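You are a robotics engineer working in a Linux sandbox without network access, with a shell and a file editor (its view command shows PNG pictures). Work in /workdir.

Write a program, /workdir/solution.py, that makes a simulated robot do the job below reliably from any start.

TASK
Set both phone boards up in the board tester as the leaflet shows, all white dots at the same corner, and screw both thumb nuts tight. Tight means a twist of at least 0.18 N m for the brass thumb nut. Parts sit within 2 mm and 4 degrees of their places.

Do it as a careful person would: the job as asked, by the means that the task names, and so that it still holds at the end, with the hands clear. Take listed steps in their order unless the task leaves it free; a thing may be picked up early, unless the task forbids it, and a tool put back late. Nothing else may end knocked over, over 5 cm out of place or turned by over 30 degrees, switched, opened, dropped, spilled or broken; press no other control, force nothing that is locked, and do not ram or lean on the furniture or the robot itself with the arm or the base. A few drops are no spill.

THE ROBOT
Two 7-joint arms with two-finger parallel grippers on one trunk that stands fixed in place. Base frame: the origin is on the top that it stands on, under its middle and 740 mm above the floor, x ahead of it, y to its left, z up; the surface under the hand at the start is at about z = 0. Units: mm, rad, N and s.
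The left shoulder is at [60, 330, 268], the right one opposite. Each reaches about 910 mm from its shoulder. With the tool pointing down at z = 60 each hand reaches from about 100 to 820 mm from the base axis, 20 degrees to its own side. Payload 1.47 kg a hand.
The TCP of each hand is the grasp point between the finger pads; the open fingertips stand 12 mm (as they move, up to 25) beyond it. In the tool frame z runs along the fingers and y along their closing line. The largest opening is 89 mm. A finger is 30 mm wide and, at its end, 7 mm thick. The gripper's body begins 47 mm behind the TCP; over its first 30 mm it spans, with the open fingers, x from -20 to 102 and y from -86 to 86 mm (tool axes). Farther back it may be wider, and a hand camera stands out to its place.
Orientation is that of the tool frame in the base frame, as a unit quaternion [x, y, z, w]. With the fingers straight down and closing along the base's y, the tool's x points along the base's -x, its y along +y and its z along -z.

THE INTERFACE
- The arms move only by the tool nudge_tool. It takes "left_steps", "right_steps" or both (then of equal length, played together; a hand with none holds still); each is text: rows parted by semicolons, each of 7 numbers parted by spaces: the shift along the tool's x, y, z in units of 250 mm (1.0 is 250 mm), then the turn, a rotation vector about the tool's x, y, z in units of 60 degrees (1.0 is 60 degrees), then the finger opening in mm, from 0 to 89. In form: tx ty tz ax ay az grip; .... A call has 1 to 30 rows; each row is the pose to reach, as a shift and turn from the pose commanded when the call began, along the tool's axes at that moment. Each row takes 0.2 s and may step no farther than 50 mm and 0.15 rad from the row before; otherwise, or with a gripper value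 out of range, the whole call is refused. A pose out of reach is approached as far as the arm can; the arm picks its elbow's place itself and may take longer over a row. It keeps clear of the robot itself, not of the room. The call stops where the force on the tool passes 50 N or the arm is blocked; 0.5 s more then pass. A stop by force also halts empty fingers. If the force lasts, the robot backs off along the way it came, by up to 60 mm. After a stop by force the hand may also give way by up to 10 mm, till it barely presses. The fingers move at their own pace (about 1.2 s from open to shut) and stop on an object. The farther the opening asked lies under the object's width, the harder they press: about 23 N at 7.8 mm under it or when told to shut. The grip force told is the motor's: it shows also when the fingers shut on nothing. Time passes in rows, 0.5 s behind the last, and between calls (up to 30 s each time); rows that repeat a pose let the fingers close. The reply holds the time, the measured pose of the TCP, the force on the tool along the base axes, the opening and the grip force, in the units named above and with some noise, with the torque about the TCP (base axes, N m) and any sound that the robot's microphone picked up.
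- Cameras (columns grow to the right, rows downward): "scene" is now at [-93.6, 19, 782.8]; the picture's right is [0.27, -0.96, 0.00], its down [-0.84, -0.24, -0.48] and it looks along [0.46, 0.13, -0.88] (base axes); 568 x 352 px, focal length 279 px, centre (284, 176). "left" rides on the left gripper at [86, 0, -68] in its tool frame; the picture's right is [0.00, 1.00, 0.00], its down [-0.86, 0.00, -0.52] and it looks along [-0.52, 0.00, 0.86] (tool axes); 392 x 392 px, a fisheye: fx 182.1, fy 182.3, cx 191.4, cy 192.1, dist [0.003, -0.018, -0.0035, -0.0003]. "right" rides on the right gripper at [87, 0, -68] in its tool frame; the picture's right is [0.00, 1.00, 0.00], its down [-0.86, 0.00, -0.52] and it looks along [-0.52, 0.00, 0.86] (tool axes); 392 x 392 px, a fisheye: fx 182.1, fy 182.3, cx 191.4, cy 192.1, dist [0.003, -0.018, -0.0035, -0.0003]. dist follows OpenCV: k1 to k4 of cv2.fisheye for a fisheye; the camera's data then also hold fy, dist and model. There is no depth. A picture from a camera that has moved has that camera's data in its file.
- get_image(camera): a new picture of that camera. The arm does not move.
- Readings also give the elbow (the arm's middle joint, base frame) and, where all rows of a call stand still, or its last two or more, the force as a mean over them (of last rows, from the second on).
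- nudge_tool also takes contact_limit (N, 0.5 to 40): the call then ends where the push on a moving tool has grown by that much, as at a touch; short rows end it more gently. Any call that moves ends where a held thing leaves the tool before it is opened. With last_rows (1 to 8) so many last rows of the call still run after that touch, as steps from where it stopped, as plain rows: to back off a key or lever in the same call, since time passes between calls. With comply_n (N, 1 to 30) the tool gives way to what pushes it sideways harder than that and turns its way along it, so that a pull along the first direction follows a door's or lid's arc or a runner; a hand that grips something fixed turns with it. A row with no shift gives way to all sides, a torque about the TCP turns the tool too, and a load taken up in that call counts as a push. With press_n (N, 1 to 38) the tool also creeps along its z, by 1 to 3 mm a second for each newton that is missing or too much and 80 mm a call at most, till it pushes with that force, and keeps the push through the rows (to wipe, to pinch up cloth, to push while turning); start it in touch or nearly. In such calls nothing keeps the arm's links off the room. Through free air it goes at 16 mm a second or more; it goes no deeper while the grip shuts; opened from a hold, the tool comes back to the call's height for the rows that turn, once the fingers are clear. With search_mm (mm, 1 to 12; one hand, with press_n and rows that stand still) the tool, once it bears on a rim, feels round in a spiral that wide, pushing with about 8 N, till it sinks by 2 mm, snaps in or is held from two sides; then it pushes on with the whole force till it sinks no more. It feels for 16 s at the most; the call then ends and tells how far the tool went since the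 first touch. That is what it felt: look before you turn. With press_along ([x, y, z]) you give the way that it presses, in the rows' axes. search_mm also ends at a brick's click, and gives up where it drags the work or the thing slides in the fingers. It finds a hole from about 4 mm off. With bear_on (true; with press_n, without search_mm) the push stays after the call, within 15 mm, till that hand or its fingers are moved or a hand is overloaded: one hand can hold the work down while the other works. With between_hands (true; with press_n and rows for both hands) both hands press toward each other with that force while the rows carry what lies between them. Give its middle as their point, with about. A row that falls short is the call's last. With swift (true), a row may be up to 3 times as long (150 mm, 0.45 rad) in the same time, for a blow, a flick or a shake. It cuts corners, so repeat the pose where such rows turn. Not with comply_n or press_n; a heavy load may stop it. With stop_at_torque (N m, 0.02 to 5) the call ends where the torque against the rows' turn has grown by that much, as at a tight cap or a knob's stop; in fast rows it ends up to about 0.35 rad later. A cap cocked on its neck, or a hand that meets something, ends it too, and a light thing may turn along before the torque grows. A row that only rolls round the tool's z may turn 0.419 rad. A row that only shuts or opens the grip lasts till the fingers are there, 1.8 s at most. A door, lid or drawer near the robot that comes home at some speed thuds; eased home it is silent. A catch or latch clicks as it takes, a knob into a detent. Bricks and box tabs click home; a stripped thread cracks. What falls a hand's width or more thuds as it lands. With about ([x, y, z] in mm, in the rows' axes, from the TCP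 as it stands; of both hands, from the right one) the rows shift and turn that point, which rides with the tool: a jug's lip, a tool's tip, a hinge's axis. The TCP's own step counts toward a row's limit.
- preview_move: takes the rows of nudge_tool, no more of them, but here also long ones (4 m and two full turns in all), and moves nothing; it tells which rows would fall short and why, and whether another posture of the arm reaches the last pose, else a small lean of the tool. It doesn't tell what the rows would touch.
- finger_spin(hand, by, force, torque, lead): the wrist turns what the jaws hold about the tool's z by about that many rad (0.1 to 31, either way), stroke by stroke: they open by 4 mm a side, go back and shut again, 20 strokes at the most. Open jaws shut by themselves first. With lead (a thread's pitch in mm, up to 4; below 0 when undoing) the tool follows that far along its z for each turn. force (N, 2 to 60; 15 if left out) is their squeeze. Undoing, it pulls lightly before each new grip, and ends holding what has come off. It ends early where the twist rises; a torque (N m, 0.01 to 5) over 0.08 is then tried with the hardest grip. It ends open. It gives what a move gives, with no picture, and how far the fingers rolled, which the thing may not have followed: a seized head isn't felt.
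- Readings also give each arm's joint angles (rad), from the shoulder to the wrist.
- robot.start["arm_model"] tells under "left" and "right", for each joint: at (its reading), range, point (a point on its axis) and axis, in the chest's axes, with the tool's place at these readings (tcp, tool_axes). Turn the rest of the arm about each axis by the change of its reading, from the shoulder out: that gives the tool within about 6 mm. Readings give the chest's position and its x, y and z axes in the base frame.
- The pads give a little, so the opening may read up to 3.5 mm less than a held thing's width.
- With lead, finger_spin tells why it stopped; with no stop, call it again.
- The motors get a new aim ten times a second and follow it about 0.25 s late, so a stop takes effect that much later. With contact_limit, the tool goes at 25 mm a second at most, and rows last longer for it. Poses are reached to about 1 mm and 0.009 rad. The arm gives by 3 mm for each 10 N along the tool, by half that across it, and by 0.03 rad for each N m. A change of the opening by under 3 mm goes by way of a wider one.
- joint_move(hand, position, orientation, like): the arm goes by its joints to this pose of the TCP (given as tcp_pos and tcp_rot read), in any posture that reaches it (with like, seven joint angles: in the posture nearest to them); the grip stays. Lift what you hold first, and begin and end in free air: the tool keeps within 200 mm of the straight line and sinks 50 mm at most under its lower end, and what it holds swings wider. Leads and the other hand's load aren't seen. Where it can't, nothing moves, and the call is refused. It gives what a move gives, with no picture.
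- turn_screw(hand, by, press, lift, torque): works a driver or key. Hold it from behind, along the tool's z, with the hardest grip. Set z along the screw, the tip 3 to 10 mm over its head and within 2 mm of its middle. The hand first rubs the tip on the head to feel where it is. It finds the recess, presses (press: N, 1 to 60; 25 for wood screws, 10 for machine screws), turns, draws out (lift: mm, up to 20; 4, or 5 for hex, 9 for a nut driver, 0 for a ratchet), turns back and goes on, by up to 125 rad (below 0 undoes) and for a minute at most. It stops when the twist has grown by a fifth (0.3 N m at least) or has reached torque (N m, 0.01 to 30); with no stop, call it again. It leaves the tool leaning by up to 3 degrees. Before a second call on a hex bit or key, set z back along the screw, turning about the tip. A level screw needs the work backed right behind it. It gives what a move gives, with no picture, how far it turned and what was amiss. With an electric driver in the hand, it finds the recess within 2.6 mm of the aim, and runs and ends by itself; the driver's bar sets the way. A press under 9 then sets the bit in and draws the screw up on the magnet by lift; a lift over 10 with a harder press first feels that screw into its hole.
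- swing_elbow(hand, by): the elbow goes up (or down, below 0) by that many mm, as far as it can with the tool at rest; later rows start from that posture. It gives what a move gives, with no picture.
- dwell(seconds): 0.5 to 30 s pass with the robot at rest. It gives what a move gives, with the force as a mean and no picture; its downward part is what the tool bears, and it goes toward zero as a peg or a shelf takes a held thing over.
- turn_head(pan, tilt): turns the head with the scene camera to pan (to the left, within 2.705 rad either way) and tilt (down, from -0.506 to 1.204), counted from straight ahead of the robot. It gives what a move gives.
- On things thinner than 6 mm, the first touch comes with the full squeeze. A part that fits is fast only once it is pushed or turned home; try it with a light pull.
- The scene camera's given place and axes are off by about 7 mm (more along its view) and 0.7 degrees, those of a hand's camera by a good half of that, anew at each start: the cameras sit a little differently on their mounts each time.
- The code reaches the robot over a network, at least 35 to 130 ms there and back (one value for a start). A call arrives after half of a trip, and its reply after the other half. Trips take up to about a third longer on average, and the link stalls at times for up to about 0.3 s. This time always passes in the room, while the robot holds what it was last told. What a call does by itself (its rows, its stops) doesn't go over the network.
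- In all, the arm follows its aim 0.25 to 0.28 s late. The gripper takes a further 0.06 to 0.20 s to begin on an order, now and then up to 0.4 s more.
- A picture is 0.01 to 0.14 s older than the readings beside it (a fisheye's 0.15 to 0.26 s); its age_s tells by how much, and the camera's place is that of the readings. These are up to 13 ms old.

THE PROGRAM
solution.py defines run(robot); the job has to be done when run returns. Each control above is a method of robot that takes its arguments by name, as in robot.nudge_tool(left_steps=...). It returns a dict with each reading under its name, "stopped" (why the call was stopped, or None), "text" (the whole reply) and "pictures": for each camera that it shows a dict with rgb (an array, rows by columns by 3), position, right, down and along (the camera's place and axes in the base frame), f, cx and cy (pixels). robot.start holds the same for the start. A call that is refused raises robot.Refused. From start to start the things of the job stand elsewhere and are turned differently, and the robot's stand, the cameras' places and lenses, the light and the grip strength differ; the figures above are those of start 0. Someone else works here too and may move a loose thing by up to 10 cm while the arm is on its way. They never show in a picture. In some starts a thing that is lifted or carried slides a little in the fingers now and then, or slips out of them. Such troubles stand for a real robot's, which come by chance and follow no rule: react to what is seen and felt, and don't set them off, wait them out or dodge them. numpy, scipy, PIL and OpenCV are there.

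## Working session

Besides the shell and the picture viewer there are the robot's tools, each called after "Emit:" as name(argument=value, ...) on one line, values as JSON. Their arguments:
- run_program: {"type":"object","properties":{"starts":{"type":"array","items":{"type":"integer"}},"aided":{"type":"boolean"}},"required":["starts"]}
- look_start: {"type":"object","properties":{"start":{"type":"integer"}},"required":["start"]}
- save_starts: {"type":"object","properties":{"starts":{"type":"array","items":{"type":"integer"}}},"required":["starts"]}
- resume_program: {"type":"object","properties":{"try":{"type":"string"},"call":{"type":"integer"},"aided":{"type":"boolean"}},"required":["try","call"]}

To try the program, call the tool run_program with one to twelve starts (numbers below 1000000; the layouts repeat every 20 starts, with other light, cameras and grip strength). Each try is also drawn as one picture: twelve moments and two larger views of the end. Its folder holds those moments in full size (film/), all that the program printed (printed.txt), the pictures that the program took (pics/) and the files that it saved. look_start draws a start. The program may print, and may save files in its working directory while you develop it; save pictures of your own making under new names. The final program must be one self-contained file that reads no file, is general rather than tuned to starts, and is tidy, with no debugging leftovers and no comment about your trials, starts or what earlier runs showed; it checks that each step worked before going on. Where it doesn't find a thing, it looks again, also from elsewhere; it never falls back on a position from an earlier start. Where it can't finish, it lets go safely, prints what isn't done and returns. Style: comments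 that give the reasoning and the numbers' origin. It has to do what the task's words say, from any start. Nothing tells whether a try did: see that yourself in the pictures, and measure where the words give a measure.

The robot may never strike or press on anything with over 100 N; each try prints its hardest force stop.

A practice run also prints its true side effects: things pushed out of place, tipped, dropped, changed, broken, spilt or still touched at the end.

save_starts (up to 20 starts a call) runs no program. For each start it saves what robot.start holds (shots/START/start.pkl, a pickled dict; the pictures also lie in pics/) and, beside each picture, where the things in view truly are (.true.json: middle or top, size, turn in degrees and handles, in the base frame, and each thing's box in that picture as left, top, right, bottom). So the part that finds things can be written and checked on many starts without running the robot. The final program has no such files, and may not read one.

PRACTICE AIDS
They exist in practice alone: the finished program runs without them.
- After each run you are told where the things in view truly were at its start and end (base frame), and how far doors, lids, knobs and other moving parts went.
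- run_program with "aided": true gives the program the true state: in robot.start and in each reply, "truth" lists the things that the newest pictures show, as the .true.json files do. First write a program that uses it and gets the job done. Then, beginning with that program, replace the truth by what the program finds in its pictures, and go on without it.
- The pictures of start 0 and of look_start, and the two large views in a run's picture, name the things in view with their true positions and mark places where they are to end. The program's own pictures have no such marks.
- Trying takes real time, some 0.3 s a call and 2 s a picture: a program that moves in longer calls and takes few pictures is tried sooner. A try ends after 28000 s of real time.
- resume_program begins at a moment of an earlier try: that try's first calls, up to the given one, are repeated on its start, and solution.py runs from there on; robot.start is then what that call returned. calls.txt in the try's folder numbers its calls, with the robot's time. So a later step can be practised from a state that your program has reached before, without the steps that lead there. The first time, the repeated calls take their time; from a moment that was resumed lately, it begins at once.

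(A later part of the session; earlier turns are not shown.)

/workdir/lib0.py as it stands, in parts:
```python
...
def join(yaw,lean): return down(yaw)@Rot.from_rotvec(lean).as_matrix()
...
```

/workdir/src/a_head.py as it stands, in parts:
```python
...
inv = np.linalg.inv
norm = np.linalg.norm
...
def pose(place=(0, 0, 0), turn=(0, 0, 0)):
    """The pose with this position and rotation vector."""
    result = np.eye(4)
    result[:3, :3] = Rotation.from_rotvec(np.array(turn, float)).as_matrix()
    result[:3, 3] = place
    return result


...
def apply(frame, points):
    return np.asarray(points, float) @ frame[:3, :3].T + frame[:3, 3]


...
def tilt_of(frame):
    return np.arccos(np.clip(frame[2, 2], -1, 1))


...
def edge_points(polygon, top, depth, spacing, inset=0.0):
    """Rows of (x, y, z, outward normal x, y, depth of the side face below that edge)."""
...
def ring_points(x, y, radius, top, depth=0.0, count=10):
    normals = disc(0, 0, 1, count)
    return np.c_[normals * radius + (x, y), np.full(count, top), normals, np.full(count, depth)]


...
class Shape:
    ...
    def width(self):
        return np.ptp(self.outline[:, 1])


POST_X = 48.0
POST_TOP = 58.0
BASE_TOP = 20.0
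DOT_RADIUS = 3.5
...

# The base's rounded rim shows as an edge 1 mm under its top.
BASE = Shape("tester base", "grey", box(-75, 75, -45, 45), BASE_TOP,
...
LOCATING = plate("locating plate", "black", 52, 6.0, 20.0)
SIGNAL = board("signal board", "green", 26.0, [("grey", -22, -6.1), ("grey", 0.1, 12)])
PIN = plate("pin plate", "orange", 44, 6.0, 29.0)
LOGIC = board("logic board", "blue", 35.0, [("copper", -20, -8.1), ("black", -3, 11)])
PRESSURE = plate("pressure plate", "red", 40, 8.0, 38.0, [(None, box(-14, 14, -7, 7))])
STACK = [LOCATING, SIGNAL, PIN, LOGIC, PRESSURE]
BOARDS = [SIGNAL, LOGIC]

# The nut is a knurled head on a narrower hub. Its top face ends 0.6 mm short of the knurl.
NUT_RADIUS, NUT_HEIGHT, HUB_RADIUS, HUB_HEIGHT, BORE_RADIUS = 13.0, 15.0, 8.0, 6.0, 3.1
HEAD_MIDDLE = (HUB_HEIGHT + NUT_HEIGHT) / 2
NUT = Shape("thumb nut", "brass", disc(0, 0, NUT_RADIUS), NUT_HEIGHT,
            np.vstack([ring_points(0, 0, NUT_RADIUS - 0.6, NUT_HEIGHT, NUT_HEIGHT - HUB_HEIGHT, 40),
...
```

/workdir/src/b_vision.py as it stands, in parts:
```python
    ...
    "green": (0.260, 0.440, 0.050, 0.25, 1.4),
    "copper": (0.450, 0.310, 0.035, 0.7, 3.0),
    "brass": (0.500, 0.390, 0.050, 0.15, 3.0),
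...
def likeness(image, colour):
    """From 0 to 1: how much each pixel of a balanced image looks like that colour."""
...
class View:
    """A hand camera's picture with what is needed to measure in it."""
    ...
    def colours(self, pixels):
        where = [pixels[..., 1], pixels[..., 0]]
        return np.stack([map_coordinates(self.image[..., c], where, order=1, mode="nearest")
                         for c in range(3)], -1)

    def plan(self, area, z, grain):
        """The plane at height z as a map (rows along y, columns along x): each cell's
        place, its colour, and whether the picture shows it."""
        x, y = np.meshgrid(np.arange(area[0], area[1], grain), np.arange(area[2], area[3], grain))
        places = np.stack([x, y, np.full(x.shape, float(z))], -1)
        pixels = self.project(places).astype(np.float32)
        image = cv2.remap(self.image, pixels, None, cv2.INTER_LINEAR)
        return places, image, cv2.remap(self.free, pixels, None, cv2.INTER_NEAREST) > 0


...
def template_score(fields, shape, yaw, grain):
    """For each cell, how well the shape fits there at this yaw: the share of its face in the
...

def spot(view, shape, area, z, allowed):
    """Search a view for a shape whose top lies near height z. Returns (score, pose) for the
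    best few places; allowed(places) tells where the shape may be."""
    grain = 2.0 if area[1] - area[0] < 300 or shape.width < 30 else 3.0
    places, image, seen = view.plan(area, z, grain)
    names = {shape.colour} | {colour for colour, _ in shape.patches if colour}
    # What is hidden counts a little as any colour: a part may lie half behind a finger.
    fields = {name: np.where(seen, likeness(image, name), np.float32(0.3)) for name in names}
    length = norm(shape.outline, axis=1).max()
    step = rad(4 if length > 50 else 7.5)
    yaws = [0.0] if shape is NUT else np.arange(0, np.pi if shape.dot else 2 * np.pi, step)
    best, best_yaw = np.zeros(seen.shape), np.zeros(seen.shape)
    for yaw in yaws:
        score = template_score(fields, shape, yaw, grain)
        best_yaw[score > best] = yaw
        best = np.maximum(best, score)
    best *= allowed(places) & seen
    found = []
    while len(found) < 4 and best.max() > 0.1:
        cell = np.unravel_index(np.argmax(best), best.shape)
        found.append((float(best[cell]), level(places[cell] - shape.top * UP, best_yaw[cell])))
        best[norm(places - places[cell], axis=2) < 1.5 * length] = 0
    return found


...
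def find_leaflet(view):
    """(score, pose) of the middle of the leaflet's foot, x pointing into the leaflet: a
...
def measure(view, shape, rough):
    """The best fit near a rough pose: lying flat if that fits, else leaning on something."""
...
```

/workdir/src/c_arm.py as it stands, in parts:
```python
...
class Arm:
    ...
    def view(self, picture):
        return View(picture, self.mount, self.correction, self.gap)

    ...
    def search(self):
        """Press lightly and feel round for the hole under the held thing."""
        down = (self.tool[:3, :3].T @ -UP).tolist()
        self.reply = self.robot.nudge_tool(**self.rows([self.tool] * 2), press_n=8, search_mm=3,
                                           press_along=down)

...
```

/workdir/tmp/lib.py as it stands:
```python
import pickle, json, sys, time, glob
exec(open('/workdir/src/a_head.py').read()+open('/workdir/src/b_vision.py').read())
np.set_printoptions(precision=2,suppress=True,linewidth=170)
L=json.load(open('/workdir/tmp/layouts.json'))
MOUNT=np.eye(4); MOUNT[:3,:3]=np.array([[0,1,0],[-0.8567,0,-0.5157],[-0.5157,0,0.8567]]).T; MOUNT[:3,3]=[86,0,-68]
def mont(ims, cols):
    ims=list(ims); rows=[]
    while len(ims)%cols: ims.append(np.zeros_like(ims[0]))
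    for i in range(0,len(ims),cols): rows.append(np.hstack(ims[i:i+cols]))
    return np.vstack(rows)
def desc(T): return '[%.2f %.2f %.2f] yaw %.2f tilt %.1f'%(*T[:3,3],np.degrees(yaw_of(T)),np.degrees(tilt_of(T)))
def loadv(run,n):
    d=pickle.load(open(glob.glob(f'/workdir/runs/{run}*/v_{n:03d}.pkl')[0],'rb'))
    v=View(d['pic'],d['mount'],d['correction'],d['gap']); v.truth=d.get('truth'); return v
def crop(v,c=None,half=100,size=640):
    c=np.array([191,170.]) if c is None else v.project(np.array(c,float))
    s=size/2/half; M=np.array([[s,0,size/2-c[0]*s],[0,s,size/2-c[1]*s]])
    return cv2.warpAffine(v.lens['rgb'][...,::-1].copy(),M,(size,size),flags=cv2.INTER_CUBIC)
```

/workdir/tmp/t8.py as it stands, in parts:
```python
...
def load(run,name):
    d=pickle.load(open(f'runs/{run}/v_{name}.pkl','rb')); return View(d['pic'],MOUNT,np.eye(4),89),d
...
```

```bash
cd /workdir && cp src/d_job.py tmp/d_job_017.py && cp src/b_vision.py tmp/b_vision_017.py && python3 - <<'EOF'
def edit(path, pairs):
    s=open(path).read()
    for a,b in pairs:
        assert s.count(a)==1,(path,s.count(a),a)
        s=s.replace(a,b)
    open(path,'w').write(s)
def between(path,a,b):
    s=open(path).read(); i=s.index(a); return s[i:s.index(b,i)]

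edit('src/a_head.py',[
('''# The base's rounded rim''','''def underside(shape, colour, height):
    """The same part lying upside down, on its chips or on its pocket's walls."""
    outline = shape.outline[::-1] * (1, -1)
    windows = [patch for patch in shape.patches if patch[0] is None]
    edges = [edge_points(outline, height, shape.top, shape.width / 14, inset=shape.width / 12)]
    edges += [edge_points(polygon, height, 0, 3.5, inset=1) for _, polygon in windows]
    edges += [ring_points(x, 0, 3.4, height) for x in (-POST_X, POST_X) if shape.dot]
    return Shape(shape.name, colour, outline, height, np.vstack(edges), windows)


# The base's rounded rim'''),
('''BOARDS = [SIGNAL, LOGIC]
''','''BOARDS = [SIGNAL, LOGIC]
CHIP_TOP = 2.7
UNDERSIDE = {shape: underside(shape, colour, height) for shape, colour, height in (
    (LOCATING, "black", 9.0), (SIGNAL, "bare green", CHIP_TOP), (PIN, "orange", 9.0),
    (LOGIC, "blue", CHIP_TOP), (PRESSURE, "red", 8.0))}
'''),
('''        return np.ptp(self.outline[:, 1])
''','''        return np.ptp(self.outline[:, 1])

    @property
    def length(self):
        return np.ptp(self.outline[:, 0])
'''),
])

edit('src/b_vision.py',[
('''    "copper":''','''    "bare green": (0.215, 0.462, 0.040, 0.25, 0.9),
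    "copper":'''),
('''    def plan(self, area, z, grain):
        """The plane at height z as a map (rows along y, columns along x): each cell's
        place, its colour, and whether the picture shows it."""
        x, y = np.meshgrid(np.arange(area[0], area[1], grain), np.arange(area[2], area[3], grain))
        places = np.stack([x, y, np.full(x.shape, float(z))], -1)
''','''    def plan(self, area, z, grain, frame=pose()):
        """A frame's plane at height z as a map (rows along y, columns along x): each cell's
        place, its colour, and whether the picture shows it."""
        x, y = np.meshgrid(np.arange(area[0], area[1], grain), np.arange(area[2], area[3], grain))
        places = apply(frame, np.stack([x, y, np.full(x.shape, float(z))], -1))
'''),
('''def spot(view, shape, area, z, allowed):''','''def colour_fields(shape, image, seen):
    """The likeness of a map to each of the shape's colours. The mat is kept out of the signal
    board's green. What is hidden counts a little: a part may lie half behind a finger."""
    names = {shape.colour} | {colour for colour, _ in shape.patches if colour}
    other = 1 - likeness(image, "mat")
    return {name: np.where(seen, likeness(image, name) * other, np.float32(0.3)) for name in names}


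def colour_score(view, shape, where):
    """The template's score at just this pose."""
    _, image, seen = view.plan((-100, 101, -100, 101), shape.top, 2.0, where)
    return template_score(colour_fields(shape, image, seen), shape, 0, 2.0)[50, 50]


def spot(view, shape, area, z, allowed):'''),
('''    names = {shape.colour} | {colour for colour, _ in shape.patches if colour}
    # What is hidden counts a little as any colour: a part may lie half behind a finger.
    fields = {name: np.where(seen, likeness(image, name), np.float32(0.3)) for name in names}
''','''    fields = colour_fields(shape, image, seen)
'''),
('''np.arange(0, np.pi if shape.dot else 2 * np.pi, step)''','''np.arange(0, np.pi if length > 50 else 2 * np.pi, step)'''),
])
EOF
cat > tmp/t26.py <<'EOF'
from lib import *
import json
# overview scores of the boards: true vs best false
for st in range(20):
    s=pickle.load(open(f'/workdir/shots/{st}/start.pkl','rb')); out=[]
    views=[View(s['pictures'][k],MOUNT,np.eye(4),88) for k in ('left','right')]
    lf=max((find_leaflet(v) for v in views),key=lambda i:i[0])[1]
    def allowed(P):
        x,y,_=np.moveaxis(apply(inv(lf),P),-1,0); return ~((x>-5)&(np.abs(y)<225+x))&(norm(P[...,:2]-(60,330),axis=-1)>85)&(norm(P[...,:2]-(60,-330),axis=-1)>85)
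    for sh in (SIGNAL,UNDERSIDE[SIGNAL],LOGIC,UNDERSIDE[LOGIC],LOCATING):
        t=np.array(L[str(st)][sh.name][:2]); f=[i for v in views for i in spot(v,sh,(70,660,-380,590),20,allowed)]
        out.append('%.2f/%.2f'%(max([0]+[a for a,w in f if norm(w[:2,3]-t)<20]),max([0]+[a for a,w in f if norm(w[:2,3]-t)>=20])))
    print(st,*out,flush=True)
EOF
python3 tmp/t26.py
```

```text
0 0.42/0.24 0.00/0.11 0.46/0.00 0.35/0.11 0.80/0.22
1 0.40/0.27 0.00/0.12 0.46/0.00 0.34/0.12 0.79/0.15
2 0.46/0.28 0.00/0.49 0.42/0.00 0.29/0.11 0.82/0.14
3 0.50/0.25 0.11/0.00 0.50/0.00 0.34/0.14 0.81/0.22
4 0.00/0.28 0.00/0.30 0.00/0.00 0.00/0.00 0.86/0.18
5 0.37/0.26 0.00/0.38 0.45/0.00 0.34/0.12 0.80/0.23
6 0.40/0.24 0.00/0.42 0.39/0.00 0.25/0.00 0.83/0.22
7 0.43/0.25 0.00/0.47 0.47/0.00 0.31/0.13 0.82/0.20
8 0.47/0.24 0.00/0.39 0.47/0.00 0.27/0.12 0.82/0.21
9 0.46/0.26 0.11/0.38 0.50/0.00 0.36/0.13 0.78/0.20
10 0.35/0.26 0.00/0.45 0.44/0.00 0.34/0.13 0.77/0.21
11 0.51/0.25 0.00/0.47 0.47/0.00 0.32/0.10 0.84/0.19
12 0.46/0.25 0.00/0.43 0.47/0.00 0.32/0.13 0.85/0.19
13 0.46/0.25 0.11/0.10 0.47/0.00 0.34/0.14 0.82/0.19
14 0.48/0.25 0.00/0.42 0.34/0.00 0.18/0.10 0.83/0.19
15 0.46/0.27 0.00/0.43 0.38/0.00 0.18/0.12 0.88/0.15
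16 0.46/0.28 0.00/0.55 0.42/0.00 0.35/0.12 0.79/0.12
17 0.54/0.24 0.12/0.33 0.42/0.00 0.24/0.11 0.84/0.17
18 0.42/0.28 0.00/0.35 0.47/0.00 0.38/0.14 0.83/0.23
19 0.52/0.24 0.19/0.46 0.46/0.00 0.37/0.12 0.82/0.19
```

```bash
cd /workdir && cat > tmp/t27.py <<'EOF'
from lib import *
import re
# colour scores at fitted poses, for both faces
def cases(run):
    n=None; seen=set()
    for l in open(f'runs/{run}/printed.txt'):
        m=re.search(r'look (\d+) ',l)
        if m: n=int(m[1])
        m=re.search(r'(?:   measure|OFF) (\w+ \w+) ',l)
        if m and n not in seen and 'base' not in m[1]:
            seen.add(n); yield n,[x for x in STACK if x.name==m[1]][0]
for run in sys.argv[1:]:
  for n,sh in cases(run):
    v=loadv(run,n); t=[t for t in v.truth if sh.name in t['name']]
    if not t: continue
    t=t[0]; x,y,z=t['centre']; o=[]
    for face in (sh,UNDERSIDE[sh]):
        sp=[s for s in spot(v,face,(x-140,x+140,y-140,y+140),(0 if z<10 else 17 if z<25 else 35)+face.top,lambda P:True) if s[0]>0.25]
        for sc,w in sp[:2]:
            f=measure(v,face,w)
            o.append('%s sp %.2f d %.0f z %.0f t %.0f q %.2f c %.2f'%('TOP' if face is sh else 'und',sc,norm(f.where[:2,3]-(x,y)),f.where[2,3],np.degrees(tilt_of(f.where)),f.quality,colour_score(v,face,f.where)))
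    print(run[4:],n,sh.name[:5],'T',t['tilt'],t['foot_top_z'][0],'|',' | '.join(o),flush=True)
EOF
python3 tmp/t27.py 017_start15 017_start17 016_start7
```

```text
start15 5 locat T 0 17.0 | TOP sp 0.87 d 1 z 18 t 0 q 0.97 c 0.86 | und sp 0.84 d 1 z 15 t 0 q 0.95 c 0.86
start15 6 locat T 0 17.0 | TOP sp 0.87 d 2 z 17 t 0 q 0.83 c 0.86 | und sp 0.85 d 2 z 14 t 0 q 0.81 c 0.86
start15 9 locat T 0 20.0 | TOP sp 0.75 d 1 z 20 t 0 q 0.90 c 0.86 | und sp 0.72 d 8 z 27 t 0 q 0.60 c 0.80
start15 10 signa T 0 17.0 | TOP sp 0.58 d 1 z 17 t 0 q 1.00 c 0.61
start15 12 signa T 180 0.0 | und sp 0.90 d 2 z 1 t 9 q 0.94 c 0.86
start15 13 signa T 180 0.0 | und sp 0.84 d 5 z 6 t 0 q 0.80 c 0.77
start15 18 signa T 180 0.0 | TOP sp 0.35 d 344 z -183 t 42 q 0.97 c -0.01 | TOP sp 0.26 d 85 z 9 t 16 q 0.40 c 0.18 | und sp 0.41 d 3 z 4 t 0 q 0.89 c 0.38
start15 19 signa T 180 0.0 | und sp 0.83 d 50 z -11 t 30 q 1.00 c 0.15
start15 25 signa T 180 0.0 | und sp 0.87 d 1 z 3 t 0 q 0.86 c 0.83
start15 26 signa T 180 0.0 | 
start15 27 signa T 180 0.0 | und sp 0.84 d 1 z 4 t 0 q 0.83 c 0.77
start15 28 signa T 180 0.0 | und sp 0.85 d 2 z 2 t 0 q 0.90 c 0.79
start15 29 signa T 180 0.0 | 
start15 30 signa T 180 0.0 | TOP sp 0.25 d 40 z -11 t 61 q 0.71 c 0.00 | und sp 0.80 d 1 z 0 t 0 q 0.94 c 0.77
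start15 31 signa T 180 0.0 | und sp 0.87 d 1 z 5 t 0 q 0.85 c 0.79
start15 32 signa T 180 0.0 | und sp 0.74 d 12 z -1 t 14 q 0.88 c 0.52
start15 37 signa T 180 0.0 | und sp 0.89 d 2 z 1 t 0 q 0.93 c 0.83
start15 38 signa T 180 0.0 | und sp 0.86 d 2 z 5 t 18 q 0.96 c 0.83
start17 5 locat T 0 17.0 | TOP sp 0.86 d 1 z 18 t 0 q 0.97 c 0.86 | und sp 0.84 d 1 z 15 t 0 q 0.97 c 0.86
start17 8 locat T 0 20.0 | TOP sp 0.77 d 1 z 21 t 1 q 0.91 c 0.79 | und sp 0.74 d 1 z 18 t 0 q 0.86 c 0.79
start17 9 signa T 0 17.0 | TOP sp 0.55 d 2 z 18 t 0 q 0.99 c 0.58
start17 12 signa T 0 26.0 | TOP sp 0.55 d 1 z 27 t 0 q 0.99 c 0.61 | TOP sp 0.27 d 156 z 37 t 11 q 0.51 c 0.05
start17 13 pin p T 0 17.0 | TOP sp 0.80 d 1 z 18 t 0 q 0.97 c 0.80 | und sp 0.77 d 1 z 15 t 0 q 0.98 c 0.80
start17 16 pin p T 0 29.0 | TOP sp 0.71 d 5 z 36 t 2 q 0.75 c 0.71 | und sp 0.69 d 10 z 39 t 1 q 0.77 c 0.65
start17 17 logic T 0 17.0 | TOP sp 0.59 d 2 z 18 t 0 q 1.00 c 0.56 | und sp 0.39 d 2 z 16 t 0 q 0.68 c 0.38
start17 20 logic T 0 35.0 | TOP sp 0.66 d 2 z 39 t 0 q 0.92 c 0.56 | und sp 0.40 d 4 z 29 t 56 q 0.84 c 0.34
start17 21 logic T 0 35.0 | TOP sp 0.66 d 1 z 38 t 0 q 0.97 c 0.60 | und sp 0.40 d 4 z 34 t 9 q 0.82 c 0.38
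start17 22 press T 0 17.0 | TOP sp 0.86 d 0 z 18 t 0 q 0.98 c 0.86 | und sp 0.86 d 0 z 18 t 0 q 0.98 c 0.86
start17 24 press T 0 9.0 | TOP sp 0.58 d 2 z 10 t 0 q 0.00 c 0.64 | und sp 0.58 d 2 z 10 t 0 q 1.00 c 0.64
start17 25 press T 0 9.0 | TOP sp 0.77 d 2 z 10 t 0 q 1.00 c 0.84 | und sp 0.77 d 2 z 10 t 0 q 1.00 c 0.84
start17 26 press T 0 9.0 | TOP sp 0.77 d 1 z 10 t 0 q 1.00 c 0.85 | und sp 0.77 d 1 z 10 t 0 q 0.99 c 0.85
start17 27 press T 0 9.0 | TOP sp 0.77 d 0 z 10 t 0 q 0.99 c 0.85 | und sp 0.77 d 0 z 9 t 0 q 1.00 c 0.85
start17 28 press T 0 9.0 | TOP sp 0.77 d 0 z 10 t 0 q 1.00 c 0.85 | und sp 0.77 d 0 z 10 t 0 q 1.00 c 0.85
start17 31 press T 0 38.0 | TOP sp 0.90 d 1 z 39 t 0 q 0.90 c 0.83 | und sp 0.90 d 1 z 39 t 0 q 0.93 c 0.83
start7 5 locat T 0 17.0 | TOP sp 0.84 d 1 z 16 t 0 q 0.93 c 0.85 | und sp 0.83 d 1 z 13 t 0 q 0.91 c 0.85
start7 6 locat T 0 17.0 | TOP sp 0.84 d 1 z 16 t 0 q 0.91 c 0.86 | und sp 0.82 d 1 z 13 t 0 q 0.96 c 0.86
start7 8 locat T 0 20.0 | TOP sp 0.74 d 12 z 37 t 0 q 0.00 c 0.71 | und sp 0.71 d 16 z 44 t 23 q 0.70 c 0.68
start7 9 signa T 0 17.0 | TOP sp 0.53 d 1 z 16 t 0 q 0.98 c 0.57
start7 11 signa T 4 26.0 | TOP sp 0.45 d 1 z 28 t 4 q 1.00 c 0.49
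start7 12 signa T 0 26.0 | TOP sp 0.46 d 2 z 26 t 0 q 1.00 c 0.52 | TOP sp 0.26 d 147 z 36 t 29 q 0.39 c -0.02
start7 13 pin p T 0 17.0 | TOP sp 0.71 d 1 z 17 t 0 q 0.96 c 0.71 | und sp 0.69 d 1 z 14 t 0 q 0.97 c 0.71
start7 14 pin p T 0 17.0 | TOP sp 0.79 d 1 z 17 t 0 q 0.95 c 0.80 | und sp 0.77 d 1 z 14 t 0 q 0.94 c 0.79
start7 16 pin p T 0 29.0 | TOP sp 0.62 d 10 z 41 t 4 q 0.72 c 0.56 | und sp 0.59 d 10 z 37 t 0 q 0.78 c 0.56
start7 17 logic T 0 17.0 | TOP sp 0.53 d 1 z 17 t 0 q 0.99 c 0.54 | und sp 0.38 d 1 z 15 t 0 q 0.73 c 0.36
start7 19 logic T 7 35.0 | TOP sp 0.55 d 4 z 34 t 8 q 0.82 c 0.48 | und sp 0.33 d 2 z 36 t 0 q 0.84 c 0.30
start7 20 logic T 0 35.0 | TOP sp 0.57 d 1 z 35 t 0 q 0.82 c 0.56 | und sp 0.32 d 5 z 30 t 12 q 0.84 c 0.22
start7 21 logic T 0 35.0 | TOP sp 0.58 d 1 z 36 t 0 q 0.86 c 0.54 | und sp 0.33 d 6 z 30 t 13 q 0.77 c 0.24
start7 22 press T 0 17.0 | TOP sp 0.85 d 1 z 17 t 0 q 0.97 c 0.85 | und sp 0.85 d 1 z 16 t 0 q 0.96 c 0.85
start7 24 press T 0 38.0 | TOP sp 0.88 d 1 z 38 t 0 q 0.86 c 0.83 | und sp 0.88 d 1 z 39 t 0 q 0.83 c 0.83
```

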